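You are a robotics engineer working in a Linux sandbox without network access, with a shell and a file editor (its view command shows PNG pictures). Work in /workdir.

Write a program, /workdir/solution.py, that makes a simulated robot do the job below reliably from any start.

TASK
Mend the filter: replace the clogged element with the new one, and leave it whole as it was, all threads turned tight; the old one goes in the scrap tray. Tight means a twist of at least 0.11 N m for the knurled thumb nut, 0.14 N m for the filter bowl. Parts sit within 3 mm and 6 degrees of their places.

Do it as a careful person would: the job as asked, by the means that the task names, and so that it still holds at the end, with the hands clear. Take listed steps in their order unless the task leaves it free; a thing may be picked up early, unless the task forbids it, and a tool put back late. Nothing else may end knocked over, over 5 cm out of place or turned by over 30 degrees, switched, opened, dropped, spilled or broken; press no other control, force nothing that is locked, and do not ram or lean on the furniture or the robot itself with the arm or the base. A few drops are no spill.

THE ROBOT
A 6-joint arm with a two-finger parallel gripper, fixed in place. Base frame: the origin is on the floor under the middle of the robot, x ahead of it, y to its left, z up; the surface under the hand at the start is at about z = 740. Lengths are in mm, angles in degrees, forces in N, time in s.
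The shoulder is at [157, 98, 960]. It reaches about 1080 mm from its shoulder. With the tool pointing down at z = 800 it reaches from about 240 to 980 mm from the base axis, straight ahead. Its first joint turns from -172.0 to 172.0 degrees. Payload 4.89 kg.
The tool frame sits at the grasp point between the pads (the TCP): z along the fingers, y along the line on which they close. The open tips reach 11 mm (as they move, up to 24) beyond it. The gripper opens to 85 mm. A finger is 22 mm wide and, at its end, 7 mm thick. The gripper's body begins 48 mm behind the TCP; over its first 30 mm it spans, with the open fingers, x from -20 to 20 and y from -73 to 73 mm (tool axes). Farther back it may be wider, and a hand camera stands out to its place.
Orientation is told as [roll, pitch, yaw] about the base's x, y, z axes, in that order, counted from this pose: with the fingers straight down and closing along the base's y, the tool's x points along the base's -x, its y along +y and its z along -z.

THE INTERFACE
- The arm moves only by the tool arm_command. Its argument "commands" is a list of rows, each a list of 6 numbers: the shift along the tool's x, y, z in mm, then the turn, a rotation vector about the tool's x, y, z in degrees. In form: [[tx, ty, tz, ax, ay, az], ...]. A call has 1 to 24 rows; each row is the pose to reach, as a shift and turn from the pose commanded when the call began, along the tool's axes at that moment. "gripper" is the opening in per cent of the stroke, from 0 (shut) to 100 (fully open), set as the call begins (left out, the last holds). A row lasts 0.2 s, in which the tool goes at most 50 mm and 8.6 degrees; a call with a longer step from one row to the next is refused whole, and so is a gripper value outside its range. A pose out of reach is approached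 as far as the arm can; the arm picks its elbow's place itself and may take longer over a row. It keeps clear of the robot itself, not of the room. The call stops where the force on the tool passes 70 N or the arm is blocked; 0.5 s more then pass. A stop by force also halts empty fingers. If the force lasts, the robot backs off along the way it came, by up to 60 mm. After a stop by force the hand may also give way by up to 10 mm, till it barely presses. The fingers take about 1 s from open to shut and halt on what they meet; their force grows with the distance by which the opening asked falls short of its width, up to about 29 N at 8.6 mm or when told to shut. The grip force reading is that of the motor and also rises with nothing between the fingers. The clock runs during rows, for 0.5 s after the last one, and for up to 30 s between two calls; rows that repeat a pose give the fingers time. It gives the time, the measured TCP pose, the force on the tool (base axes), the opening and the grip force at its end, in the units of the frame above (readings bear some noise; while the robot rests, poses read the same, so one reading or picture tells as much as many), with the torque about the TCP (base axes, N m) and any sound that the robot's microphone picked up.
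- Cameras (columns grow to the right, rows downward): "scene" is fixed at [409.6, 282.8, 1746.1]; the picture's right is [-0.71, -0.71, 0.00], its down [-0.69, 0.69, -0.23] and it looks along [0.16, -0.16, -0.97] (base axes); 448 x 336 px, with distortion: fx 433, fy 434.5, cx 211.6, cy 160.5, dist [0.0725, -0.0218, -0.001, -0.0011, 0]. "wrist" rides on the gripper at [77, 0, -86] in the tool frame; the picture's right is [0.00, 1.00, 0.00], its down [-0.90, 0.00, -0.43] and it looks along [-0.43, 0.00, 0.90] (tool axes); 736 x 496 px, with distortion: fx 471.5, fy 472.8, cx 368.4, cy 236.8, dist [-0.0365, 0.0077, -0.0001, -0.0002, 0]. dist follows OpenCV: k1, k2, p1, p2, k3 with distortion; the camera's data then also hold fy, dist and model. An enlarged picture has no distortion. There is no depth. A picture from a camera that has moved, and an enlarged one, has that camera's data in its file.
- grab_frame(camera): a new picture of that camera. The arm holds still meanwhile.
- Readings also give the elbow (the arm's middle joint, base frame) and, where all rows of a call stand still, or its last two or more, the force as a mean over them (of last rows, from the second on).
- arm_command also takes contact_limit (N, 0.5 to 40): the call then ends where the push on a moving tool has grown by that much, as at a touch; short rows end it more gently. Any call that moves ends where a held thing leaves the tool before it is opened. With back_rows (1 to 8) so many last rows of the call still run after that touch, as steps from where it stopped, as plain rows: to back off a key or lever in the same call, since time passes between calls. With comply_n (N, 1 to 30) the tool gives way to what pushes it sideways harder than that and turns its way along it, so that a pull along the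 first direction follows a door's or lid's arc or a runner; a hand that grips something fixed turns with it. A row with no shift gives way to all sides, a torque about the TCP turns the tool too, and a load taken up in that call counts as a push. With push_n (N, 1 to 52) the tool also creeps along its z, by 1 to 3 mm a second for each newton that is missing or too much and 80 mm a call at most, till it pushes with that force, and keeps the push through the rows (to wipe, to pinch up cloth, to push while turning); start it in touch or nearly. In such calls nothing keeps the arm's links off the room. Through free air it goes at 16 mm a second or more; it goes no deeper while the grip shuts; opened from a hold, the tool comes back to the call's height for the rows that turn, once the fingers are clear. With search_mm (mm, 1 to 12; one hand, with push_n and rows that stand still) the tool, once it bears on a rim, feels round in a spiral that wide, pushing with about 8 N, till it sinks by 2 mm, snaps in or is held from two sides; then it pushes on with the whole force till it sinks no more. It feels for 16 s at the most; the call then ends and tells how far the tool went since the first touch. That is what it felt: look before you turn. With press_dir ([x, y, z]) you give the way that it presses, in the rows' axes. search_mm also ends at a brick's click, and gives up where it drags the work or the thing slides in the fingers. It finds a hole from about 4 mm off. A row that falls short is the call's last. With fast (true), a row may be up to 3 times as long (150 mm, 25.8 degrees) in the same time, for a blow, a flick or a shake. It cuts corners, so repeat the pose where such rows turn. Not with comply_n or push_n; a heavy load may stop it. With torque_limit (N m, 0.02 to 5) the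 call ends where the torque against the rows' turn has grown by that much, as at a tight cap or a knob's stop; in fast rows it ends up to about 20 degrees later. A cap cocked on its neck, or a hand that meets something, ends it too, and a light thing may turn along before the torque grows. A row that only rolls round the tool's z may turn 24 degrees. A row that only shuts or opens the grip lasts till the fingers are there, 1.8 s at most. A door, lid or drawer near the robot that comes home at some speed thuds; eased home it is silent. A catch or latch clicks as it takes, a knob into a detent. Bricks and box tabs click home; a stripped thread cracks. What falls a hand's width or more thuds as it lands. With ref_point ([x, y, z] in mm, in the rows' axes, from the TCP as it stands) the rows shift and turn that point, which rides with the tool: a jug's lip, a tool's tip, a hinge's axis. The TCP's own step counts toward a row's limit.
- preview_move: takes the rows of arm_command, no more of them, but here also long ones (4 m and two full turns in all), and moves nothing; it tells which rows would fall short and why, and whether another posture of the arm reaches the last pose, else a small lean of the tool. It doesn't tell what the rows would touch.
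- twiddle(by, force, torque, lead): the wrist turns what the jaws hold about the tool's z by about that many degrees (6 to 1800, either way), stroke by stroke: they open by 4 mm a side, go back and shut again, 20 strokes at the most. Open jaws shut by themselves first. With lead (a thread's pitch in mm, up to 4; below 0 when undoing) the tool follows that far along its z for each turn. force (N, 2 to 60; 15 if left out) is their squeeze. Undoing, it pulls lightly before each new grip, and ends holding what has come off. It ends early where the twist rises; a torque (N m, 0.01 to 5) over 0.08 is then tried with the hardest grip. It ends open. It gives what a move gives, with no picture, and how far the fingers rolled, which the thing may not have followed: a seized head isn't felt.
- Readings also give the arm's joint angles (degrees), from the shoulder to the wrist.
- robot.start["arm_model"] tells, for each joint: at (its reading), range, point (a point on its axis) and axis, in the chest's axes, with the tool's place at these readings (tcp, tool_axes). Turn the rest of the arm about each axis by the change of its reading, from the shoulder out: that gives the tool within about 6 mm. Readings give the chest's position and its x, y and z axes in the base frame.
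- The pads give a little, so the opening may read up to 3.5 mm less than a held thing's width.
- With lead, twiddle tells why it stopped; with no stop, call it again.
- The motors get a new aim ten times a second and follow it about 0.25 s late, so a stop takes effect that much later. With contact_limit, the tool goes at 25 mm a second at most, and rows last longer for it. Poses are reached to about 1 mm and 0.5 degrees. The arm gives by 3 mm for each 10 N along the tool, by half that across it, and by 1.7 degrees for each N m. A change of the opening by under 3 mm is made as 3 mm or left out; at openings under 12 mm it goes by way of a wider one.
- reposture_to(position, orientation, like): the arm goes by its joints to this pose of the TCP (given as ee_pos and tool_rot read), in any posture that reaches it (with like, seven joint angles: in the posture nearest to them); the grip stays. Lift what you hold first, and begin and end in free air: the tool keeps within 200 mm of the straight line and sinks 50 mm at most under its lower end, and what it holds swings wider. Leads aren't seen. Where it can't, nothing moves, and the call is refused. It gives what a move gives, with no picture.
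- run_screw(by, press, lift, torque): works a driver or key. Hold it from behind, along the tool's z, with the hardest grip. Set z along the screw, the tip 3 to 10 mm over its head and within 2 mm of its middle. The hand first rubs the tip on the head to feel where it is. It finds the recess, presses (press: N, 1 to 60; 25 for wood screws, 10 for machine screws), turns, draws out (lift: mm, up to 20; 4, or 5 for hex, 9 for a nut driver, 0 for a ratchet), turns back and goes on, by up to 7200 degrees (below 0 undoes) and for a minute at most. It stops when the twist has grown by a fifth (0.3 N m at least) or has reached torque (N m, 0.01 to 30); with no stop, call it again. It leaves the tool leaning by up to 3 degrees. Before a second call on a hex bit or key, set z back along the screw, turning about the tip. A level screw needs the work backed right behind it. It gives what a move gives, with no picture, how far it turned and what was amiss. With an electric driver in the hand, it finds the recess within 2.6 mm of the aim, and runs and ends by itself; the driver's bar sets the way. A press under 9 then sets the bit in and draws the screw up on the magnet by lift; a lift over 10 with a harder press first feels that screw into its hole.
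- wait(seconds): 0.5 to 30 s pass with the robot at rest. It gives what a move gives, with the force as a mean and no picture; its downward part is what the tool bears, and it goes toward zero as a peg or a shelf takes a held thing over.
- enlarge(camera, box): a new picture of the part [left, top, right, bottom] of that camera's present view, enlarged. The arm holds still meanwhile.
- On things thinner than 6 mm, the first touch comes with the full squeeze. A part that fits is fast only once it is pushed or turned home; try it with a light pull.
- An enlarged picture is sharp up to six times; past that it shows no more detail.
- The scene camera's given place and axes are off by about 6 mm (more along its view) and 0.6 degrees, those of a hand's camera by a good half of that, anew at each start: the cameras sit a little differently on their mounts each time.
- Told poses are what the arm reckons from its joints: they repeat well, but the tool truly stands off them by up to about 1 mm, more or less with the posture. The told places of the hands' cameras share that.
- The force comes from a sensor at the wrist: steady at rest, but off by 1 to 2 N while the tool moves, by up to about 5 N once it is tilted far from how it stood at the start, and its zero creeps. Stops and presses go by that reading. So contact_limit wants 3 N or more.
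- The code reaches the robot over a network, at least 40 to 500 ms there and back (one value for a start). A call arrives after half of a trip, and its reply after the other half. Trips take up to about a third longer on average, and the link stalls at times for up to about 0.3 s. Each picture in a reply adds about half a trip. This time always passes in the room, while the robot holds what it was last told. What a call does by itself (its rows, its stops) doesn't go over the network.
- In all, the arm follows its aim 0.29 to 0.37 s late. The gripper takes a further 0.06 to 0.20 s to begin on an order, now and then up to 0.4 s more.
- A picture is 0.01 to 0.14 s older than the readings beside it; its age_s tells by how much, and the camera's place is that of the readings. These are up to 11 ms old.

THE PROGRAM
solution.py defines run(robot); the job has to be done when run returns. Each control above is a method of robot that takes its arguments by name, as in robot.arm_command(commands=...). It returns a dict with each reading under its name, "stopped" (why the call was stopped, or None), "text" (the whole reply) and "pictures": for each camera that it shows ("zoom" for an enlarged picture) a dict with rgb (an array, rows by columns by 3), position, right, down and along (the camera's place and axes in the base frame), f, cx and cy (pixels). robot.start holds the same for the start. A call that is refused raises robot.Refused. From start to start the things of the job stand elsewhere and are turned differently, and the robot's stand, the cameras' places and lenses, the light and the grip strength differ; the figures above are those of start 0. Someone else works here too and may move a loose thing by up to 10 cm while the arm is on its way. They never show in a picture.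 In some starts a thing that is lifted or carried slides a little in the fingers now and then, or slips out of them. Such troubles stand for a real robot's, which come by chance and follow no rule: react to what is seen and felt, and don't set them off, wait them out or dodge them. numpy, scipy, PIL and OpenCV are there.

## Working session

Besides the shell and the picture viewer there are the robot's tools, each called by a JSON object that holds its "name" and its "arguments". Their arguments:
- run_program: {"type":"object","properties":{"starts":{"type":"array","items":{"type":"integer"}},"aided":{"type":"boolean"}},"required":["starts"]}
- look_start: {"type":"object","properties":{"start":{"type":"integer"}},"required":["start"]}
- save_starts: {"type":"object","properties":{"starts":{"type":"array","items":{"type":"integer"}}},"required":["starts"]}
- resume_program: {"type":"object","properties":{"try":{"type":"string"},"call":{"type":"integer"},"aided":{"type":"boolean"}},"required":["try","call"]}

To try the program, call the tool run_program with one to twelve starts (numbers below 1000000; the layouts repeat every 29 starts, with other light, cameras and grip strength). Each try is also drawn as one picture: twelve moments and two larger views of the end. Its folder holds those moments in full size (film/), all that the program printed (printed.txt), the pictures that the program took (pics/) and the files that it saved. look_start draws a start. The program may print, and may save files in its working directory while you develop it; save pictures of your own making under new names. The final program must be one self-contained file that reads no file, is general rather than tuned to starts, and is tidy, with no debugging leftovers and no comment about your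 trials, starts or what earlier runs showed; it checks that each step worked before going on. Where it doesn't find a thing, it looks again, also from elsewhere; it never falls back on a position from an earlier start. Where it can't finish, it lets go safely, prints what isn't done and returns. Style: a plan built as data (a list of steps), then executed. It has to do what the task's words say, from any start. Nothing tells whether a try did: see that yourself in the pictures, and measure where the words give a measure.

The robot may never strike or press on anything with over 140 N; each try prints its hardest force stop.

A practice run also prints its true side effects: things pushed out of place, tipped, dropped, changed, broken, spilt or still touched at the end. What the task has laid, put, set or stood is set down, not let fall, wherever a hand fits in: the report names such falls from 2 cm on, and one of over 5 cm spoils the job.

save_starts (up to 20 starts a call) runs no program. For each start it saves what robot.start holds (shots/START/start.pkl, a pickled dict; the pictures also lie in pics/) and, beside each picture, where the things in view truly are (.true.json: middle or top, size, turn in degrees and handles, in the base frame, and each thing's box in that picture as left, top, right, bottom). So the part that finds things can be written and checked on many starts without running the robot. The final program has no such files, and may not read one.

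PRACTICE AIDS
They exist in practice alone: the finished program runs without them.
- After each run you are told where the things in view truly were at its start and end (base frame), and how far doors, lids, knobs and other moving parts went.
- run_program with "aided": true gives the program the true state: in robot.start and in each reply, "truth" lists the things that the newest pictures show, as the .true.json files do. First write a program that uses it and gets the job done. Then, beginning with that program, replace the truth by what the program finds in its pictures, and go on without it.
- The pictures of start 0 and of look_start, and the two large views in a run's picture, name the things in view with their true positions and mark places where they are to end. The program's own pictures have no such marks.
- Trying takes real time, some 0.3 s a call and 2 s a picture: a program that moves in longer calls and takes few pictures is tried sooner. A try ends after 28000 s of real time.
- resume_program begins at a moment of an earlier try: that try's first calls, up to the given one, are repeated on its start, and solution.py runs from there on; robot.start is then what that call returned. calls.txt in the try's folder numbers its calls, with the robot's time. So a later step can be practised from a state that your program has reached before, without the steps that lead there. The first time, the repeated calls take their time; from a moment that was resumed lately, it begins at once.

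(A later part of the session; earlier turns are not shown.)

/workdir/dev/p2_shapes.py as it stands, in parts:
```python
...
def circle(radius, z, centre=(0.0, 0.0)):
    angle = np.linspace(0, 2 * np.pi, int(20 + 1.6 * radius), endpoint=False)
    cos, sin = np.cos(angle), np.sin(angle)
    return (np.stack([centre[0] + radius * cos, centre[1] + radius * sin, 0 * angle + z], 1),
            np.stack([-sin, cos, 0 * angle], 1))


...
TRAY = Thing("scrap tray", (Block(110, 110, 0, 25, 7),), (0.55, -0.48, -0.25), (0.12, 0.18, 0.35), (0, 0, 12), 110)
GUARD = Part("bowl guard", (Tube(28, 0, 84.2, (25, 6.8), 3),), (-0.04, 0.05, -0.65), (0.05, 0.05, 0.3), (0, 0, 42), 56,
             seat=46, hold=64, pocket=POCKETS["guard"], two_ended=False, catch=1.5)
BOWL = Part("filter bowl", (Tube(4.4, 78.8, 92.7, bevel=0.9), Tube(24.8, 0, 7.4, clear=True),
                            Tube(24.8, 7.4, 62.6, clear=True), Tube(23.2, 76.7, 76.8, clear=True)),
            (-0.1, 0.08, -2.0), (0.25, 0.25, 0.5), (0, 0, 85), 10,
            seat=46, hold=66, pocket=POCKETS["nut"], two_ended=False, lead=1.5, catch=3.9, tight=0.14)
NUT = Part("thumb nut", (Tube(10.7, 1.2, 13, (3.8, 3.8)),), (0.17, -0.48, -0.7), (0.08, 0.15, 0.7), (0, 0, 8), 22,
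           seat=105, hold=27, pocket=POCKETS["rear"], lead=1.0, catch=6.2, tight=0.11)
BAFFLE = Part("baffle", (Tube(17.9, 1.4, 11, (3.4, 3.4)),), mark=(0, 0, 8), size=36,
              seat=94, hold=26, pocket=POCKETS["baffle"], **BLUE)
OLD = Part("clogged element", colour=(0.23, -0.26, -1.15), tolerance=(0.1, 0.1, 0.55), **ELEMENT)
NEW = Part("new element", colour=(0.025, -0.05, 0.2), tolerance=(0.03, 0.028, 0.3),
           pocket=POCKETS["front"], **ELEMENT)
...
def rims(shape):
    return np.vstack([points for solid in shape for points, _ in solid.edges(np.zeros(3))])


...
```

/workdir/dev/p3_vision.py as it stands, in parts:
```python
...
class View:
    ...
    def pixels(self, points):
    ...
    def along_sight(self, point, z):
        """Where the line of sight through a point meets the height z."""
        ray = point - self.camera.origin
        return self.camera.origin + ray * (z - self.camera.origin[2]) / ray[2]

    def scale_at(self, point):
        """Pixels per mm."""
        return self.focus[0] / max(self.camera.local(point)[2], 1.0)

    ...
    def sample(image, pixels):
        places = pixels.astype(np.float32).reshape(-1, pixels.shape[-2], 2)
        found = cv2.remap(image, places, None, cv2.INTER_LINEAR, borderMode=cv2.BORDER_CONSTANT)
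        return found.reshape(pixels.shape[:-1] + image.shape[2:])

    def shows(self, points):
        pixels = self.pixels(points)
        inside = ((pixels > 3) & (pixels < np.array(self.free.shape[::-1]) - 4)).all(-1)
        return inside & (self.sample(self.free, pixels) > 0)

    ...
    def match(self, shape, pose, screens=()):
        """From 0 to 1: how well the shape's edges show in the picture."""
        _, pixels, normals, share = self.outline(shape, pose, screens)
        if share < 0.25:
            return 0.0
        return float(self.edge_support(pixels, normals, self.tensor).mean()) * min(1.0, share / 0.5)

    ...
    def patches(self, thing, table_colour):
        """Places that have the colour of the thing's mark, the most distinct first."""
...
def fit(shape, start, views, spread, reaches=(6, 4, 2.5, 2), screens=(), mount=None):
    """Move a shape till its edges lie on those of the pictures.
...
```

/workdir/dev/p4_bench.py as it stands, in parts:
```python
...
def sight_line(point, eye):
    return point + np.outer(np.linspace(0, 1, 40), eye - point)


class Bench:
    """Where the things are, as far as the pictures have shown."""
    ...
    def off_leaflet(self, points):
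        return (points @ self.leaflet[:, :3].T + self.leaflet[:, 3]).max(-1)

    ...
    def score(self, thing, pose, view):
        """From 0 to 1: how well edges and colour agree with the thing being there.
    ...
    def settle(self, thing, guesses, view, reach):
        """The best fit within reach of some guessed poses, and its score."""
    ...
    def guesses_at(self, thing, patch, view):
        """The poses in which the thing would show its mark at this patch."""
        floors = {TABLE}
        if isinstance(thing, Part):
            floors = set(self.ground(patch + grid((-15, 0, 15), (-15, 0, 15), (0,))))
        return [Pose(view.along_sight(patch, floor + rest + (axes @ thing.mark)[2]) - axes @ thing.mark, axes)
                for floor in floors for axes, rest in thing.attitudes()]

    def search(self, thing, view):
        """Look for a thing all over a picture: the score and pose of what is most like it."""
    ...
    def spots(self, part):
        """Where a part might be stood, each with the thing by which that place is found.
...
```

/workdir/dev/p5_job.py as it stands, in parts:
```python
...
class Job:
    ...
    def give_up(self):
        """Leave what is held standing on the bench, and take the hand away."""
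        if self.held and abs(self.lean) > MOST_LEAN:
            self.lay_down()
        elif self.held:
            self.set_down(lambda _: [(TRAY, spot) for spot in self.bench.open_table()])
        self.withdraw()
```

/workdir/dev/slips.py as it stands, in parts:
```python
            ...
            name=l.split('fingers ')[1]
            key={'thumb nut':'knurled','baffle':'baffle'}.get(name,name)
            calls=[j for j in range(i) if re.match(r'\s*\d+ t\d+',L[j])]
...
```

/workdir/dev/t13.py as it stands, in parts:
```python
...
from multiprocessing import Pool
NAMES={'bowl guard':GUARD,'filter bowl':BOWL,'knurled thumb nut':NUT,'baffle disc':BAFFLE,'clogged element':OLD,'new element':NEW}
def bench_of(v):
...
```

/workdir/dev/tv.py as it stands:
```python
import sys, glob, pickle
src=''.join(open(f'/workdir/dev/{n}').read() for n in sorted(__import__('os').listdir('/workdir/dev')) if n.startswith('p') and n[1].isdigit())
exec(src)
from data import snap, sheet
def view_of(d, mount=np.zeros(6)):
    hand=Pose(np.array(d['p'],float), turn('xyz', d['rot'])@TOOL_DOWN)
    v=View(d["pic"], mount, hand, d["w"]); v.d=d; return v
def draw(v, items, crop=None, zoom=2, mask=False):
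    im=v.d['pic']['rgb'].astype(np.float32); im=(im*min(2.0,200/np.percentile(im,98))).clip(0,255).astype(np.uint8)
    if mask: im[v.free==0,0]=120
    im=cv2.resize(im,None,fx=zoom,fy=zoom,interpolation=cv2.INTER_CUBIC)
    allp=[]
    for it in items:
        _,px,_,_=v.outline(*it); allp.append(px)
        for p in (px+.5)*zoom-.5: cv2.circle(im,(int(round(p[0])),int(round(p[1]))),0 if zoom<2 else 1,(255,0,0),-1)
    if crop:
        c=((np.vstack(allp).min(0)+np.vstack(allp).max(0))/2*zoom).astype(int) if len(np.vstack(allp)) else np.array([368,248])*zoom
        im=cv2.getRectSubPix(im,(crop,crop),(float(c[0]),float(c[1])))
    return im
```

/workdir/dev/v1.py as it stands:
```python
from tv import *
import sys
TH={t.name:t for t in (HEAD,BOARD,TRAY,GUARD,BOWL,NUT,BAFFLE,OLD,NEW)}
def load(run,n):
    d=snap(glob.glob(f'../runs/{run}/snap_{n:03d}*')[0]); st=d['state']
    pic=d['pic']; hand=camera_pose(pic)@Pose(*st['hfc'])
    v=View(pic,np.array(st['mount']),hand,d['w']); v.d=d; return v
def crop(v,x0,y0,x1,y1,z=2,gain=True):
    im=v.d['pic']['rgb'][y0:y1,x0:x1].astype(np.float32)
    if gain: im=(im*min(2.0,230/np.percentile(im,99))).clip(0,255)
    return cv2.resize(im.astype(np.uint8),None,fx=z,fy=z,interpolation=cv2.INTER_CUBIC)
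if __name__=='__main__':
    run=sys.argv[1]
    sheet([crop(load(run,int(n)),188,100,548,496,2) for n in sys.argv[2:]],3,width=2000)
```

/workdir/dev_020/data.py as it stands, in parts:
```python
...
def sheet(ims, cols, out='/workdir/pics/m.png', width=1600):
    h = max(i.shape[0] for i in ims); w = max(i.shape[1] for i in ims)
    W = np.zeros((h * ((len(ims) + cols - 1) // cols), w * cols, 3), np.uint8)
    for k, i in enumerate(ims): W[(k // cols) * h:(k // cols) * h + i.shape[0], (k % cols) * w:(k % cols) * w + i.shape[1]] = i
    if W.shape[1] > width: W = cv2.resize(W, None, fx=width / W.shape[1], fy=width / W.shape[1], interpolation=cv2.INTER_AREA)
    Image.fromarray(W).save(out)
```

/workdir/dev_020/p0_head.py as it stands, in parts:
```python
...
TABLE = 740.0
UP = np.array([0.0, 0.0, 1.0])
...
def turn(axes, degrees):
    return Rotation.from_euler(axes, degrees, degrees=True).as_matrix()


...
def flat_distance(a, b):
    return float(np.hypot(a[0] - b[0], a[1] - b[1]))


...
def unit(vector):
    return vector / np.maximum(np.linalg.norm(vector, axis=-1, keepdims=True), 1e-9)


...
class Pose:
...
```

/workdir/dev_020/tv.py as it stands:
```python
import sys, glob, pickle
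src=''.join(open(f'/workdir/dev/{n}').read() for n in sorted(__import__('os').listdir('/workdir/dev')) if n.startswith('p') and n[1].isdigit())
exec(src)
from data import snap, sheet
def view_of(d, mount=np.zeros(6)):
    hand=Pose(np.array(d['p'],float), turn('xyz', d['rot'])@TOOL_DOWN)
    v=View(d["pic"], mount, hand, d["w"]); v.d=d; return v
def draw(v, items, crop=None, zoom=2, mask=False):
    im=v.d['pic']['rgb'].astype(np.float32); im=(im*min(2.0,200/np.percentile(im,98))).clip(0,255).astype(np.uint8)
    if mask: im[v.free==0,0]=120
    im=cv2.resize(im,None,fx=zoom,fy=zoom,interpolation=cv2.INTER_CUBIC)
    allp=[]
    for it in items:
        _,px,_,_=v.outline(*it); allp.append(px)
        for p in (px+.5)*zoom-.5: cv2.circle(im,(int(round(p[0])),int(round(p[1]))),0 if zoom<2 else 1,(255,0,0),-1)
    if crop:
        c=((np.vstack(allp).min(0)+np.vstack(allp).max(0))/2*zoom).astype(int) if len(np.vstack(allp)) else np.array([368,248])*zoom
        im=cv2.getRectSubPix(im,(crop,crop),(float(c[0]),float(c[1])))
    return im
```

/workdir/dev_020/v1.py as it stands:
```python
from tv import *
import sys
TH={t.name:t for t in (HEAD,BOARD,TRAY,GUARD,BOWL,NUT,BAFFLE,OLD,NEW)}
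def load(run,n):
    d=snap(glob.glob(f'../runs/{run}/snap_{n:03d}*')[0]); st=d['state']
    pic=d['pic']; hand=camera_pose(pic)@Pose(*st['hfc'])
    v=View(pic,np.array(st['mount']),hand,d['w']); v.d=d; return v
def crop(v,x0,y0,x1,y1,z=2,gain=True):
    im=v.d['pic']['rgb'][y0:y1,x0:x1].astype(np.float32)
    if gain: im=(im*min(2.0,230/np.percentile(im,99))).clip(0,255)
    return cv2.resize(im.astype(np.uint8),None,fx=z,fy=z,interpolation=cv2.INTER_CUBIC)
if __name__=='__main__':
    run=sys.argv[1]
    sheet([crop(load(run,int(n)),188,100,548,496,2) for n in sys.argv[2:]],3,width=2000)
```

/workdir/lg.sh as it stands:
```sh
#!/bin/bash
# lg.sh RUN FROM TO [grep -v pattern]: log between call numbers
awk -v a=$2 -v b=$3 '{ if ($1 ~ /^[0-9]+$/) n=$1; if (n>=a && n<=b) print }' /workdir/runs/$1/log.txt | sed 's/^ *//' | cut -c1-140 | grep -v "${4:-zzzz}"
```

View /workdir/pics/m.png

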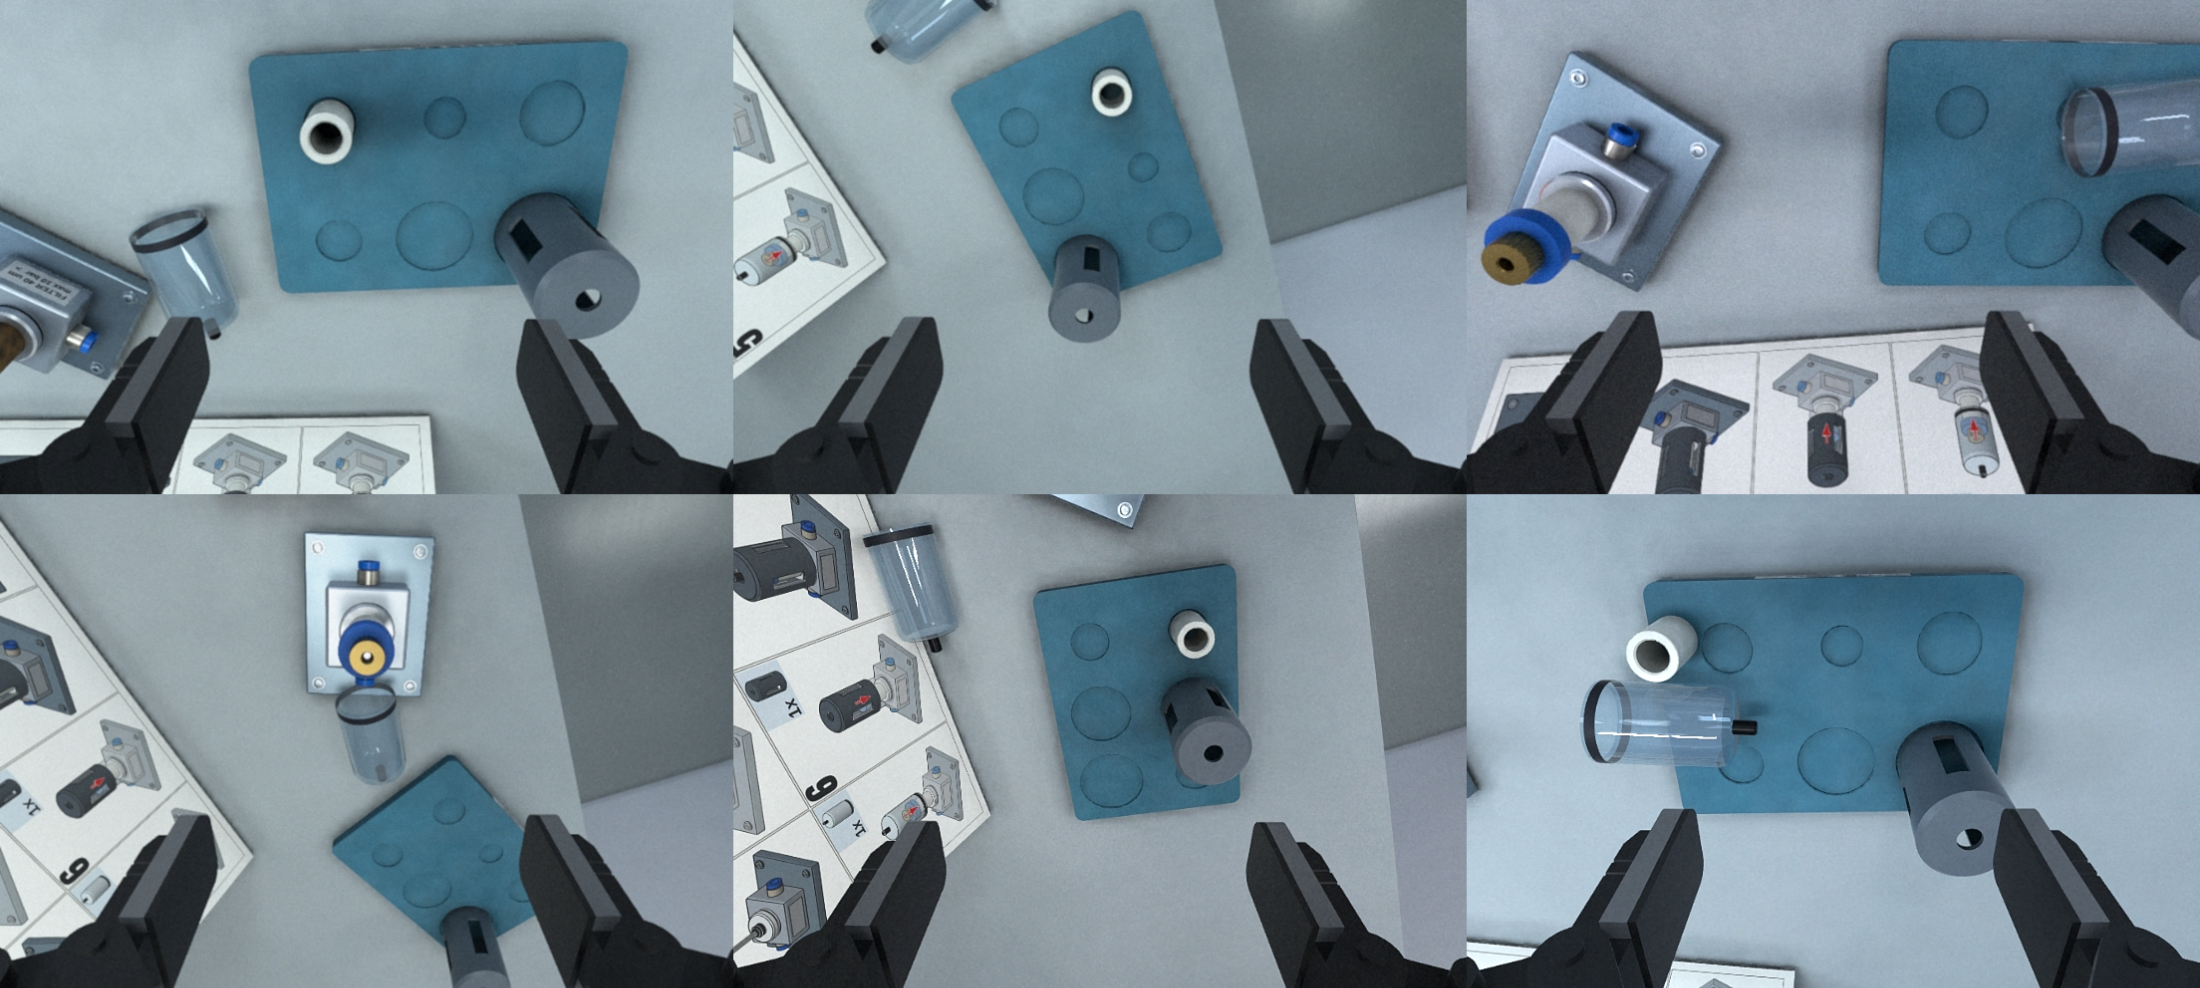

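```bash
cd /workdir/dev; cat > t16.py <<'E'
from v1 import *
import time
NM={'thumb nut':'knurled thumb nut','baffle':'baffle disc'}
def bench_of(v):
    st=v.d['state']; b=Bench(); b.places={TH[n]:Pose(np.array(p[0]),np.array(p[1])) for n,p in st['places'].items()}
    b.fitted=[TH[n] for n in st['fitted']]; b.table_colour=np.array(st['white']); b.leaflet=np.array(st['leaflet']); return b
def true_pose(v,part,b):
    t=v.d['T'].get(NM.get(part.name,part.name)); c=np.array(t['centre'],float)
    opts=[]
    for k in (0,90,180,270):
        ax=turn('yz',[t['tilt'],t['yaw']+k]); p=Pose(c-ax@part.middle,ax)
        p=fit(part.shape,p,[v],(1,1,1,1,1,0)); opts.append((v.match(part.shape,p),k,p))
    return max(opts,key=lambda o:o[0])
if __name__=='__main__':
  for r in sys.argv[1:]:
    fs=sorted(glob.glob(f'../runs/024_start{r}/snap_*bowl_find*'))[:11]
    for f in fs:
        n=int(f.split('snap_')[1][:3]); v=load(f'024_start{r}',n); b=bench_of(v); b.places.pop(BOWL,None)
        m,k,p=true_pose(v,BOWL,b)
        if v.shows(p(rims(BOWL.shape))).mean()<0.8: continue
        ps=v.patches(BOWL,b.table_colour); stem=v.along_sight(p(BOWL.mark),TABLE+20)
        d=np.linalg.norm(ps-stem,axis=1) if len(ps) else np.array([999]); t=time.time(); s,q=b.search(BOWL,v)
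        print(r,n,f'match {m:.2f} k{k} score {b.score(BOWL,p,v):.2f} patch rank {d.argmin()}/{len(ps)} d {d.min():.0f} | found {s:.2f}', None if q is None else f'err {np.linalg.norm(q(BOWL.middle)-p(BOWL.middle)):.0f} tilt {q.tilt:.0f}', f'{time.time()-t:.1f}s')
E
python t16.py 0 6 28 27 5
```

```text
0 87 match 0.49 k270 score 0.39 patch rank 1/47 d 3 | found 0.39 err 2 tilt 90 0.4s
0 90 match 0.58 k270 score 0.46 patch rank 1/10 d 5 | found 0.47 err 0 tilt 90 0.4s
0 92 match 0.52 k270 score 0.41 patch rank 2/19 d 2 | found 0.41 err 0 tilt 89 0.4s
0 94 match 0.55 k270 score 0.44 patch rank 1/24 d 2 | found 0.44 err 1 tilt 91 0.5s
0 96 match 0.66 k270 score 0.53 patch rank 8/18 d 74 | found 0.47 err 201 tilt 91 0.5s
0 103 match 0.47 k270 score 0.47 patch rank 1/18 d 1 | found 0.47 err 0 tilt 90 0.4s
6 299 match 0.57 k90 score 0.46 patch rank 4/11 d 74 | found 0.32 err 99 tilt 89 0.4s
6 306 match 0.46 k90 score 0.46 patch rank 2/12 d 1 | found 0.38 err 5 tilt 90 0.4s
6 308 match 0.45 k90 score 0.45 patch rank 0/14 d 7 | found 0.30 err 332 tilt 91 0.5s
6 312 match 0.44 k90 score 0.44 patch rank 0/8 d 1 | found 0.26 err 81 tilt 0 0.5s
6 317 match 0.47 k90 score 0.38 patch rank 0/12 d 6 | found 0.27 err 3 tilt 90 0.4s
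28 84 match 0.57 k270 score 0.57 patch rank 0/15 d 3 | found 0.57 err 0 tilt 0 0.5s
28 364 match 0.61 k270 score 0.49 patch rank 3/7 d 62 | found 0.36 err 110 tilt 0 0.6s
28 367 match 0.64 k270 score 0.51 patch rank 3/13 d 56 | found 0.59 err 298 tilt 90 0.6s
28 377 match 0.49 k270 score 0.39 patch rank 7/28 d 1 | found 0.33 err 266 tilt 0 0.4s
28 380 match 0.60 k270 score 0.48 patch rank 2/4 d 106 | found 0.31 err 103 tilt 91 0.3s
28 382 match 0.50 k270 score 0.40 patch rank 1/12 d 3 | found 0.48 err 264 tilt 0 0.5s
28 384 match 0.59 k270 score 0.48 patch rank 2/11 d 6 | found 0.41 err 83 tilt 90 0.5s
28 386 match 0.55 k270 score 0.44 patch rank 6/17 d 4 | found 0.35 err 250 tilt 91 0.5s
27 84 match 0.41 k90 score 0.41 patch rank 1/26 d 1 | found 0.35 err 6 tilt 90 0.5s
27 87 match 0.58 k90 score 0.58 patch rank 3/19 d 2 | found 0.58 err 1 tilt 90 0.4s
27 97 match 0.39 k90 score 0.39 patch rank 0/14 d 4 | found 0.32 err 57 tilt 90 0.3s
27 100 match 0.50 k90 score 0.50 patch rank 2/34 d 6 | found 0.34 err 232 tilt 90 0.5s
27 102 match 0.47 k90 score 0.47 patch rank 0/16 d 1 | found 0.33 err 190 tilt 0 0.4s
27 107 match 0.47 k90 score 0.41 patch rank 1/22 d 2 | found 0.40 err 244 tilt 0 0.4s
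27 109 match 0.49 k90 score 0.39 patch rank 0/31 d 3 | found 0.35 err 243 tilt 0 0.4s
27 111 match 0.48 k90 score 0.38 patch rank 2/25 d 3 | found 0.43 err 243 tilt 90 0.4s
5 61 match 0.62 k90 score 0.62 patch rank 0/12 d 1 | found 0.62 err 0 tilt 90 0.5s
5 73 match 0.49 k90 score 0.49 patch rank 0/20 d 4 | found 0.49 err 162 tilt 91 0.5s
5 76 match 0.53 k90 score 0.53 patch rank 1/14 d 6 | found 0.51 err 1 tilt 90 0.5s
5 88 match 0.47 k90 score 0.47 patch rank 0/22 d 5 | found 0.51 err 165 tilt 91 0.5s
5 98 match 0.62 k90 score 0.62 patch rank 0/38 d 1 | found 0.62 err 1 tilt 90 0.4s
5 110 match 0.48 k90 score 0.48 patch rank 0/23 d 4 | found 0.44 err 1 tilt 90 0.5s
5 113 match 0.52 k90 score 0.52 patch rank 2/15 d 5 | found 0.51 err 1 tilt 90 0.4s
5 125 match 0.48 k90 score 0.48 patch rank 0/23 d 4 | found 0.44 err 1 tilt 90 0.5s
5 128 match 0.52 k90 score 0.52 patch rank 2/16 d 5 | found 0.51 err 1 tilt 90 0.4s
```

```bash
cd /workdir; ./lg.sh 024_start7 197 225 "PIC" | cut -c1-110; echo; ./lg.sh 024_start5 61 85 "PIC"| cut -c1-110;  echo; ./lg.sh 024_start26 180 225 "PIC\|^[0-9]* t.*[0-9]$"| cut -c1-110
```

```text
197 t414 703.5 114.1 950.2 r 0.0 -0.1 0.0 F -0.3 -0.1 -0.5 T 0.01 w 85.3
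< sight new element True [793.6 124.8 754.0 tilt 90 yaw 32] 0.59
> pick_up new element
199 t416 809.9 134.8 916.9 r 0.0 -0.1 0.0 F -0.6 -0.2 -0.2 T 0.01 w 85.3
< sight new element True [793.3 125.0 754.0 tilt 90 yaw 32] 0.79
< best_grasp <797.0 127.4 768.5 y-148 p50.0> -3.55
201 t422 797.0 127.8 917.3 r -0.2 50.2 -148.5 F 0.8 -2.2 -4.2 T 0.28 w 52.0
202 t424 797.4 127.4 808.0 r 0.3 50.2 -148.1 F 0.8 -2.5 -3.8 T 0.34 w 52.0
< sight new element True [793.6 125.3 754.0 tilt 90 yaw 31] 0.78
204 t426 797.2 127.6 799.9 r 0.3 50.2 -148.1 F 0.9 -2.2 -3.9 T 0.32 w 42.1
205 t427 797.3 127.3 794.4 r -0.6 49.9 -149.2 F 0.6 -2.6 -4.1 T 0.32 w 42.1 stopped in row 5: touch
! pick_up Trouble('the hand met something on its way to the new element')
> recover the hand met something on its way to the new element new element
206 t429 797.4 127.3 794.5 r -0.4 50.0 -149.2 F 0.6 -2.5 -4.1 T 0.28 w 52.0
207 t432 797.2 127.1 917.1 r 0.6 49.7 -148.4 F 0.9 -2.6 -4.7 T 0.3 w 52.0
> find new element [793.6 125.3 753.8 tilt 90 yaw 31]
208 t434 796.7 127.6 950.2 r 0.1 50.1 -148.7 F 0.6 -2.2 -4.7 T 0.3 w 52.0
209 t439 793.7 125.3 950.1 r 0.0 0.2 0.2 F -0.1 -0.1 -0.1 T 0.02 w 85.3
< sight new element True [793.5 125.2 754.0 tilt 90 yaw 32] 0.78
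> pick_up new element
211 t441 808.9 135.5 917.9 r 0.0 0.3 0.2 F -0.4 -0.2 0.0 T 0.03 w 85.3
< sight new element True [793.3 125.1 754.0 tilt 90 yaw 32] 0.75
< best_grasp <797.1 127.4 768.4 y-148 p50.0> -3.71
213 t447 797.4 127.9 917.6 r 0.3 50.0 -148.2 F 0.8 -2.4 -4.0 T 0.31 w 52.0
214 t449 797.4 127.7 808.0 r 0.0 50.3 -148.4 F 0.5 -2.8 -4.0 T 0.36 w 52.0
< sight new element True [793.7 125.4 754.0 tilt 90 yaw 31] 0.78
216 t451 798.1 127.6 799.7 r 0.0 50.2 -148.4 F 0.3 -2.5 -4.0 T 0.3 w 42.1
217 t453 797.6 127.3 793.8 r -0.1 50.2 -148.4 F 0.8 -2.5 -4.2 T 0.31 w 42.1 stopped in row 5: touch
! pick_up Trouble('the hand met something on its way to the new element')
> recover the hand met something on its way to the new element new element
218 t455 797.6 127.4 793.9 r -0.1 50.2 -148.4 F 0.9 -2.7 -4.2 T 0.33 w 52.0
219 t458 798.2 128.4 916.2 r -0.1 50.2 -148.4 F 0.6 -2.8 -4.5 T 0.33 w 52.0
> find new element [793.8 125.4 753.7 tilt 90 yaw 32]
220 t459 797.9 127.6 950.0 r 0.2 49.9 -148.2 F 0.6 -2.5 -4.4 T 0.28 w 52.0
221 t465 794.2 125.7 950.0 r -0.2 0.1 0.1 F -0.3 0.3 0.0 T 0.03 w 85.3
< sight new element True [793.6 125.1 754.0 tilt 90 yaw 32] 0.80
> pick_up new element
223 t467 809.3 135.2 917.3 r -0.2 0.2 0.1 F -0.3 0.1 0.3 T 0.04 w 85.3
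< sight new element True [793.3 125.0 754.0 tilt 90 yaw 32] 0.77
< best_grasp <797.1 127.3 768.4 y-148 p50.0> -3.58
225 t473 797.1 128.3 918.2 r -0.2 50.1 -148.7 F 0.4 -2.4 -4.3 T 0.29 w 52.0

< sight filter bowl True [633.9 407.2 778.5 tilt 90 yaw 87] 0.62
> pick_up filter bowl
62 t124 636.2 453.5 916.9 r 0.0 0.0 0.0 F -0.2 0.1 0.2 T -0.01 w 85.2
< sight filter bowl True [634.2 407.4 778.3 tilt 90 yaw 87] 0.53
< sight new element True [590.7 449.7 754.0 tilt 0 yaw -0] 0.99
< best_grasp <638.0 485.2 784.0 y87 p50.0> -6.13
64 t129 629.2 477.9 917.0 r 0.0 49.7 87.0 F 0.4 1.1 -0.1 T 0.02 w 74.4
65 t130 637.8 485.3 842.9 r 0.1 50.0 87.5 F 0.8 1.0 -0.3 T -0.03 w 74.4
< sight filter bowl True [634.4 408.0 778.7 tilt 90 yaw 87] 0.60
67 t132 637.9 485.6 834.8 r 0.1 49.9 87.5 F 0.8 1.2 -0.6 T -0.03 w 63.2
68 t135 638.3 485.2 811.5 r 0.1 49.8 87.5 F 0.4 0.9 -0.2 T 0.01 w 63.2 stopped in row 10: touch
TRUE filter bowl 635 454 778 yaw -2 tilt 90
TRUE bowl guard 676 618 794 yaw -81 tilt 0
! pick_up Trouble('the hand met something on its way to the filter bowl')
> recover the hand met something on its way to the filter bowl filter bowl
69 t136 638.3 485.6 812.2 r 0.1 49.8 87.0 F 0.3 0.8 -0.2 T 0.04 w 73.2
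70 t139 629.2 478.3 917.1 r 0.1 49.9 87.0 F 0.0 0.8 -0.9 T 0.05 w 73.2
TRUE bowl guard 676 617 794 yaw -81 tilt 0
> find filter bowl [634.4 407.6 778.2 tilt 90 yaw 87]
71 t140 622.9 472.9 949.4 r 0.1 49.9 87.1 F 0.5 0.9 -0.5 T -0.02 w 73.2
72 t144 634.2 407.4 950.5 r 0.0 0.0 0.0 F 0.0 0.3 0.1 T 0.0 w 85.2
< sight filter bowl False None None
74 t146 634.2 407.6 1040.6 r 0.0 0.0 0.1 F 0.0 0.0 0.1 T -0.01 w 85.2
75 t149 634.0 407.7 1040.2 r 0.0 -0.2 70.0 F 0.0 0.2 -0.1 T 0.0 w 85.2
< sight filter bowl True [632.0 407.2 778.7 tilt 90 yaw 87] 0.51
> pick_up filter bowl
77 t151 634.5 453.5 917.0 r -0.1 0.1 59.9 F 0.0 -0.4 0.3 T 0.0 w 85.2
< sight filter bowl True [632.2 407.5 778.4 tilt 90 yaw 87] 0.50
< sight new element True [591.0 449.8 754.1 tilt 0 yaw 0] 0.98
< best_grasp <635.9 485.3 784.1 y87 p50.0> -6.45
79 t156 628.1 478.9 916.7 r -0.1 50.1 87.1 F 1.0 1.1 -0.8 T -0.06 w 74.4
80 t158 636.4 485.6 842.3 r -0.1 50.1 87.1 F 0.4 1.2 -0.3 T 0.01 w 74.4
< sight filter bowl True [632.2 407.9 778.7 tilt 90 yaw 87] 0.61
82 t160 636.3 485.7 835.3 r -0.1 50.1 87.1 F 0.7 0.9 -0.4 T -0.02 w 63.2
83 t163 636.2 485.4 810.0 r -0.2 50.0 87.1 F 0.6 1.4 -0.4 T -0.02 w 63.2 stopped in row 11: touch
TRUE bowl guard 676 618 794 yaw -81 tilt 0
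! pick_up Trouble('the hand met something on its way to the filter bowl')
> recover the hand met something on its way to the filter bowl filter bowl
84 t164 636.0 485.3 810.3 r -0.1 50.1 87.1 F 0.4 1.3 -0.3 T 0.01 w 73.2
85 t167 627.7 478.6 917.2 r -0.2 50.0 87.1 F 0.3 1.4 -0.6 T 0.0 w 73.2
> find filter bowl [632.2 407.6 778.1 tilt 90 yaw 87]

> find thumb nut [713.2 50.3 740.0 tilt 0 yaw 0]
< sight thumb nut True [772.0 146.1 740.0 tilt 0 yaw -0] 0.55
> pick_up thumb nut
< sight thumb nut True [771.3 144.0 750.7 tilt 90 yaw 3] 0.47
< best_grasp <777.8 144.3 771.8 y3 p0.0> -0.55
< sight thumb nut False [771.3 144.0 750.7 tilt 90 yaw 3] 0.28
! pick_up Trouble('the thumb nut is no longer where it was')
> recover the thumb nut is no longer where it was thumb nut
> find thumb nut [771.3 144.0 750.7 tilt 90 yaw 3]
< sight thumb nut False None None
< sight thumb nut False None None
< sight thumb nut False None None
< sight thumb nut True [772.2 144.3 740.0 tilt 0 yaw -0] 0.52
> pick_up thumb nut
< sight thumb nut False [772.2 144.3 740.0 tilt 0 yaw -0] 0.25
> find thumb nut [772.2 144.3 740.0 tilt 0 yaw -0]
< sight thumb nut False [772.2 144.3 740.0 tilt 0 yaw -0] 0.31
< sight thumb nut False [772.2 144.3 740.0 tilt 0 yaw -0] 0.34
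< sight thumb nut False [772.2 144.3 740.0 tilt 0 yaw -0] 0.07
< sight thumb nut True [772.5 144.9 740.0 tilt 0 yaw -0] 0.53
< sight thumb nut True [772.2 143.0 754.7 tilt 90 yaw 14] 0.51
< best_grasp <761.0 140.1 768.6 y14 p-40.0> -1.29
< sight thumb nut False [772.2 143.0 754.7 tilt 90 yaw 14] 0.13
! pick_up Trouble('the thumb nut is no longer where it was')
> recover the thumb nut is no longer where it was thumb nut
> find thumb nut [772.2 143.0 754.7 tilt 90 yaw 14]
< sight thumb nut False None None
< sight thumb nut False None None
< sight thumb nut False None None
```

```bash
cd /workdir/dev; ls ../runs/024_start26 | grep nut | head -12 | tr '\n' ' '; ls ../runs/024_start28 | grep "_2[5-8].*baffle" | tr '\n' ' ';  ls ../runs/024_start19 | grep "_2[4-5].*baffle" | tr '\n' ' '; ls ../runs/024_start3 | grep "_1[67].*nut" | tr '\n' ' '; ./lg.sh 2>/dev/null; cd ..; ./lg.sh 024_start28 256 290 "PIC\|^[0-9]* t.*[0-9]$"| cut -c1-110
```

```text
snap_136_park-nut_line_up.pkl snap_182_park-nut_find.pkl snap_184_park-nut_line_up.pkl snap_186_park-nut_approach.pkl snap_190_park-nut_find.pkl snap_193_park-nut_find.pkl snap_195_park-nut_find.pkl snap_198_park-nut_find.pkl snap_200_park-nut_line_up.pkl snap_202_park-nut_find.pkl snap_205_park-nut_find.pkl snap_207_park-nut_find.pkl snap_255_put_on-baffle_line_up.pkl snap_258_put_on-baffle_find.pkl snap_260_put_on-baffle_line_up.pkl snap_262_put_on-baffle_approach.pkl snap_266_put_on-baffle_find.pkl snap_268_put_on-baffle_line_up.pkl snap_270_put_on-baffle_approach.pkl snap_278_put_on-baffle_find.pkl snap_280_put_on-baffle_line_up.pkl snap_283_put_on-baffle_approach.pkl snap_246_put_on-baffle_line_up.pkl snap_248_put_on-baffle_find.pkl snap_250_put_on-baffle_line_up.pkl snap_253_put_on-baffle_approach.pkl snap_172_park-nut_find.pkl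 snap_174_park-nut_line_up.pkl snap_177_park-nut_approach.pkl < sight baffle True [780.0 345.5 740.0 tilt 0 yaw -0] 0.67
> pick_up baffle
< sight baffle True [779.7 342.8 740.0 tilt 0 yaw 0] 0.62
< sight filter bowl False [754.1 488.5 753.8 tilt 0 yaw 0] 0.56
< sight thumb nut True [811.9 416.3 752.4 tilt 0 yaw 10] 0.90
< best_grasp <779.7 342.8 766.0 y0 p0.0> -29.88
< sight baffle False [779.7 342.8 740.0 tilt 0 yaw 0] 0.29
! pick_up Trouble('the baffle is no longer where it was')
> recover the baffle is no longer where it was baffle
> find baffle [779.7 342.8 740.0 tilt 0 yaw 0]
< sight baffle True [775.4 341.9 754.0 tilt 0 yaw -0] 0.67
> pick_up baffle
< sight baffle True [775.1 341.8 754.0 tilt 0 yaw 0] 0.63
< sight filter bowl True [754.3 488.9 753.8 tilt 0 yaw 0] 0.61
< sight thumb nut True [811.8 416.4 752.3 tilt 0 yaw 10] 0.90
< best_grasp <775.1 341.8 780.0 y0 p0.0> 10.00
< sight baffle True [773.7 341.6 754.0 tilt 0 yaw 0] 0.42
TRUE baffle disc 778 330 745 yaw 129 tilt 0
! pick_up Trouble('the fingers did not close squarely on the baffle')
> recover the fingers did not close squarely on the baffle baffle
> find baffle [774.2 341.8 753.8 tilt 0 yaw -0]
< sight baffle True [777.7 330.1 740.0 tilt 0 yaw 0] 0.93
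> pick_up baffle
< sight baffle True [777.5 330.1 740.0 tilt 0 yaw -0] 0.93
< sight thumb nut True [811.9 416.4 752.3 tilt 0 yaw 10] 0.92
< best_grasp <777.5 330.1 766.0 y-60 p0.0> 9.40
< sight baffle True [777.6 330.5 740.0 tilt 0 yaw -0] 0.88
TRUE baffle disc 778 330 746 yaw 129 tilt 0
TRUE baffle disc 778 330 765 yaw 129 tilt 0
HOLD baffle disc [-0.2  0.3 20.5] tilt 0
> offer baffle .
TRUE baffle disc 778 330 899 yaw 129 tilt 0
TRUE baffle disc 750 185 899 yaw -171 tilt 1
TRUE baffle disc 750 185 876 yaw -171 tilt 0
```

```bash
cd /workdir/dev; cat > t17.py <<'E'
from t16 import *
def zoom(run,n,part,half=42,size=520):
    v=load(run,n); t=v.d['T'][NM.get(part.name,part.name)]; c=np.array(t['centre'],float); p=v.pixels(c); s=v.scale_at(c)*half
    im=v.d['pic']['rgb'].astype(np.float32); im=(im*min(2.0,230/np.percentile(im,99))).clip(0,255).astype(np.uint8)
    im=cv2.getRectSubPix(im,(int(2*s),int(2*s)),(float(p[0]),float(p[1]))); im=cv2.resize(im,(size,size),interpolation=cv2.INTER_CUBIC)
    cv2.putText(im,f"{run} {n} tilt {t['tilt']}",(5,20),0,0.6,(255,255,0),2); return im
if __name__=='__main__':
    sheet([zoom('024_start26',184,NUT),zoom('024_start26',186,NUT),zoom('024_start3',177,NUT,25),zoom('023_start2',int(glob.glob('../runs/023_start2/snap*put_on-nut_approach*')[0].split('snap_')[1][:3]),NUT,25),
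       zoom('024_start19',253,BAFFLE,30),zoom('024_start28',283,BAFFLE,30),zoom('024_start28',260,BAFFLE),zoom('024_start7',200,NEW,90)],4,width=2000)
E
python t17.py
```

```text
(no output)
```

View /workdir/pics/m.png

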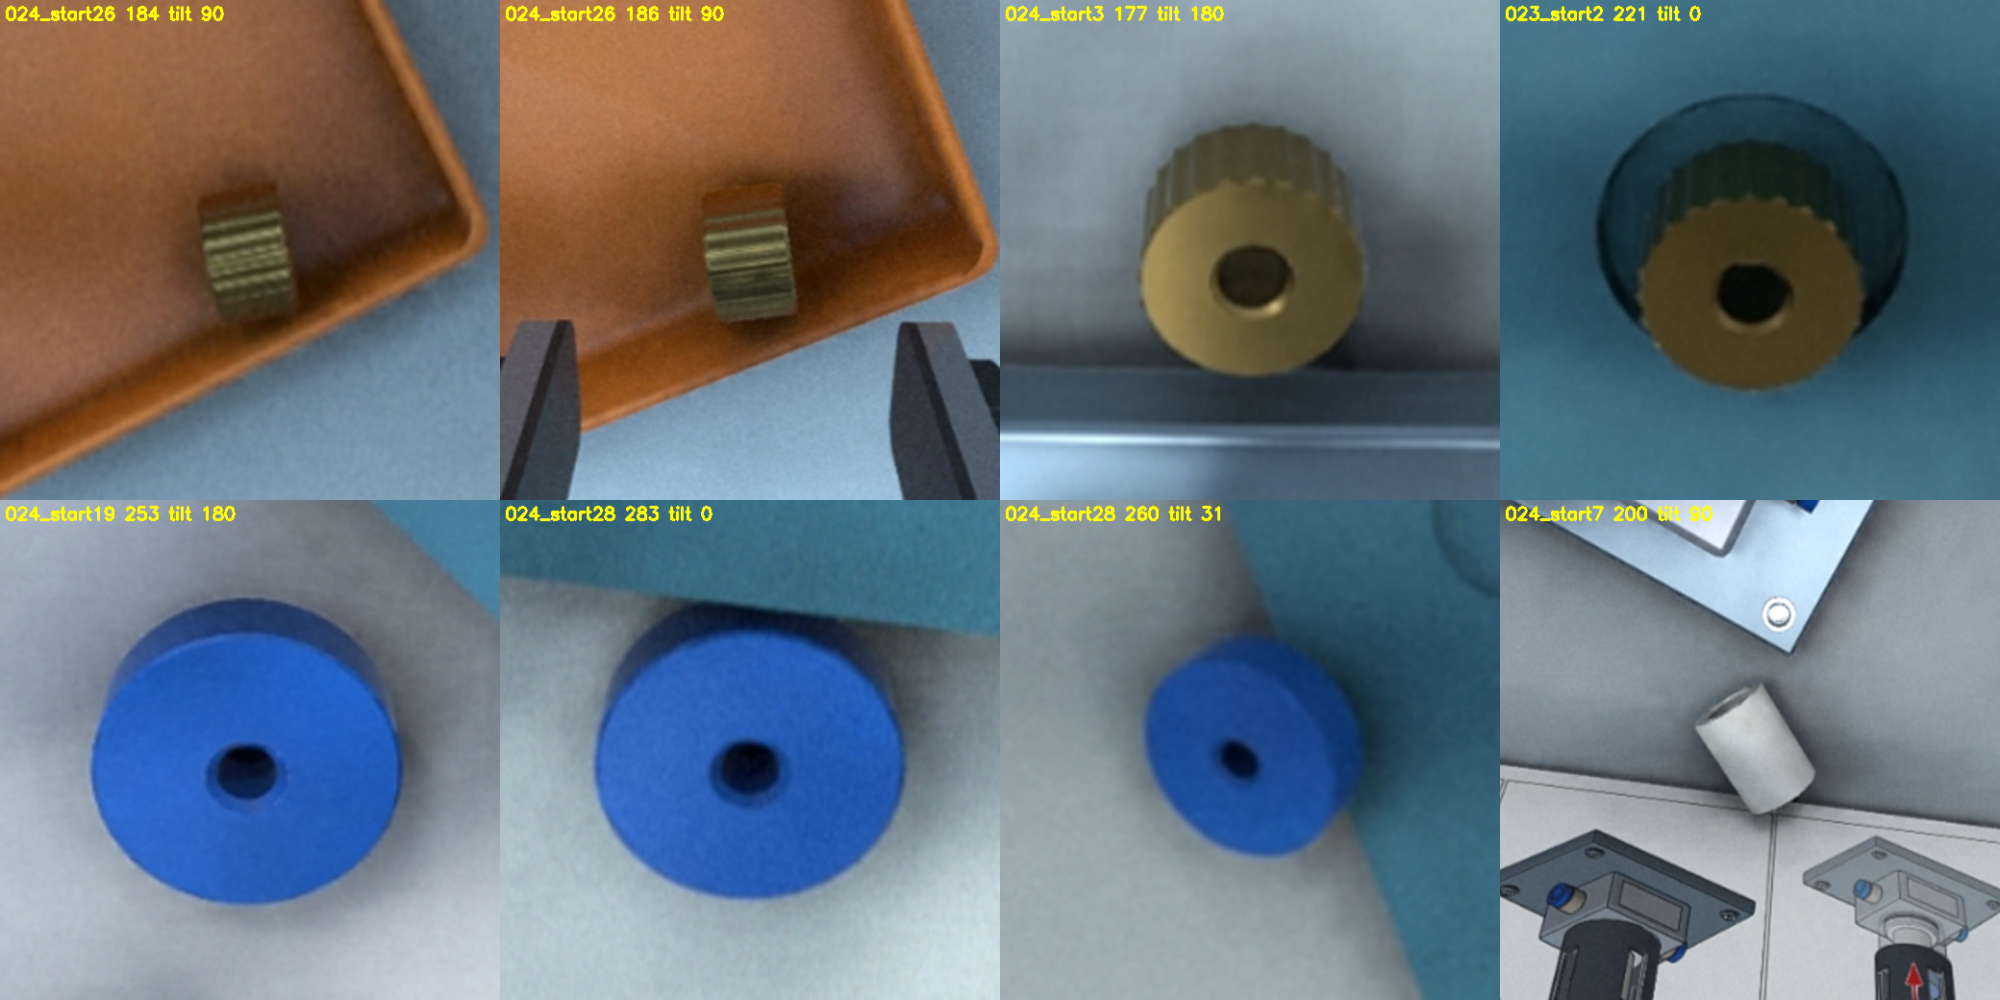

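```bash
cd /workdir/dev; cat > t18.py <<'E'
from t16 import *
def ring(v,pose,rad=24.2,z=3.7,off=7.0):
    pts,tan=circle(rad,z); pts,tan=pose(pts),tan@pose.axes.T
    px=v.pixels(pts); n=unit(v.pixels(pts+0.1*tan)-px)[:,::-1]*[1,-1]*v.scale_at(pose.origin)
    L=[np.log(v.sample(v.rgb,px+k*n).mean(-1)+6) for k in (-off,-1.5,0,1.5,off)]
    dark=np.minimum(L[0],L[4])-np.min(L[1:4],0)
    ok=v.shows(pts)
    return float((np.clip(dark/0.25,0,1)*ok).sum()/max(ok.sum(),len(ok)/2))
if __name__=='__main__':
  rng=np.random.default_rng(0); R=[]
  fs=[f for r in (0,6,28,27,5,15,26,3) for f in sorted(glob.glob(f'../runs/024_start{r}/snap_*bowl_find*'))[:11]+sorted(glob.glob(f'../runs/024_start{r}/snap_*bowl_approach*'))[:3]]
  fs+=glob.glob('../runs/023*/snap_*bowl_approach*')+[sorted(glob.glob(r+'/snap_*put_on-bowl_line_up*'))[0] for r in glob.glob('../runs/023*')]+[sorted(glob.glob(r+'/snap_*park-bowl_line_up*'))[-1] for r in glob.glob('../runs/023*')]
  for f in fs:
    run=f.split('/')[2]; n=int(f.split('snap_')[1][:3]); v=load(run,n); b=bench_of(v); b.places.pop(BOWL,None)
    m,k,p=true_pose(v,BOWL,b)
    if v.shows(p(rims(BOWL.shape))).mean()>0.7: R.append(('pos',p.tilt>45,run,n,m,b.score(BOWL,p,v)/max(m,1e-3),ring(v,p)))
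    for patch in v.patches(BOWL,b.table_colour)[:8]:
        if b.off_leaflet(sight_line(patch,v.camera.origin)).min()<=8: continue
        s,q=b.settle(BOWL,b.guesses_at(BOWL,patch,v),v,10.0)
        err=max(np.linalg.norm(q(BOWL.middle)-p(BOWL.middle)),np.linalg.norm(q(BOWL.mark)-p(BOWL.mark)))
        m=v.match(BOWL.shape,q)
        if err>15 and s>0.15: R.append(('neg',q.tilt>45,run,n,m,s/max(m,1e-3),ring(v,q),err))
  pickle.dump(R,open('t18.pkl','wb'))
  for kind in ('pos','neg'):
    for ly in (False,True):
        A=np.array([r[4:7] for r in R if r[0]==kind and r[1]==ly]); print(kind,'lying' if ly else 'standing',len(A))
        for j,nm in enumerate(('match','colour','ring')): print('  ',nm,np.round(np.percentile(A[:,j],[0,5,25,50,75,95,100]),2))
        print('   comb',np.round(np.percentile((A[:,0]+A[:,2])/2*A[:,1],[0,5,25,50,75,95,100]),2), 'geo',np.round(np.percentile(np.sqrt(A[:,0]*A[:,2])*A[:,1],[0,5,25,50,75,95,100]),2))
E
time python t18.py
```

```text
pos standing 45
   match [0.57 0.6  0.69 0.71 0.75 0.77 0.78]
   colour [1. 1. 1. 1. 1. 1. 1.]
   ring [0.26 0.28 0.3  0.31 0.33 0.37 0.39]
   comb [0.44 0.45 0.5  0.52 0.53 0.55 0.57] geo [0.42 0.43 0.46 0.48 0.49 0.51 0.52]
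pos lying 50
   match [0.39 0.44 0.48 0.52 0.6  0.65 0.72]
   colour [0.8 0.8 0.8 1.  1.  1.  1. ]
   ring [0.43 0.54 0.65 0.76 0.93 0.99 1.  ]
   comb [0.39 0.41 0.53 0.6  0.68 0.77 0.79] geo [0.39 0.41 0.53 0.59 0.66 0.75 0.76]
neg standing 96
   match [0.17 0.21 0.29 0.34 0.39 0.45 0.5 ]
   colour [0.64 0.78 0.8  0.8  0.87 1.   1.  ]
   ring [0.   0.02 0.13 0.21 0.35 0.53 0.61]
   comb [0.08 0.09 0.18 0.23 0.31 0.38 0.49] geo [0.02 0.05 0.16 0.23 0.3  0.38 0.48]
neg lying 531
   match [0.17 0.23 0.28 0.32 0.37 0.46 0.59]
   colour [0.35 0.8  0.8  0.8  0.83 1.   1.  ]
   ring [0.   0.   0.   0.04 0.15 0.36 0.78]
   comb [0.08 0.1  0.14 0.16 0.21 0.3  0.47] geo [0.   0.   0.   0.09 0.17 0.3  0.45]
real	1m5.356s
user	1m5.471s
sys	0m0.208s
```

```bash
cd /workdir/dev; grep -h "< best_grasp" ../runs/02[23]*/log.txt | awk '{print $NF}' | sort -n | head -14 | tr '\n' ' '; cat > t19.py <<'E'
from t16 import *
R={}
rng=np.random.default_rng(0)
for r in sorted(glob.glob('../runs/023*')):
    run=r.split('/')[-1]; ns=[int(f.split('snap_')[1][:3]) for f in sorted(glob.glob(r+'/snap_*'))]
    for n in ns[6::4]:
        v=load(run,n); b=bench_of(v)
        for part in (GUARD,BOWL,NUT,BAFFLE,OLD,NEW):
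            t=v.d['T'].get(NM.get(part.name,part.name))
            cands=[p for _,p in b.spots(part)][:3]+[b.places[TRAY](4*UP)]
            for p in cands:
                pose=Pose(p) if rng.random()<0.6 else Pose(p+part.radius*UP,turn('yz',[90,rng.uniform(0,360)]))
                if t and flat_distance(t['centre'],p)<70: continue
                if v.shows(pose(rims(part.shape))).mean()<0.8: continue
                s,q=b.settle(part,[pose],v,5.0); R.setdefault(part.name,[]).append(s)
for k,a in R.items(): print(k,len(a),np.round(np.percentile(a,[50,90,97,100]),2))
E
time python t19.py
```

```text
-75.31 2.20 2.34 2.44 3.60 3.65 4.32 4.94 5.15 5.28 5.60 5.67 5.76 6.49 bowl guard 82 [0.03 0.11 0.15 0.16]
filter bowl 126 [0.09 0.15 0.21 0.4 ]
thumb nut 238 [0.   0.15 0.25 0.41]
baffle 181 [0.05 0.18 0.24 0.3 ]
clogged element 185 [0.   0.11 0.37 0.43]
new element 143 [0.   0.   0.03 0.12]
real	0m11.462s
user	0m11.445s
sys	0m0.188s
```

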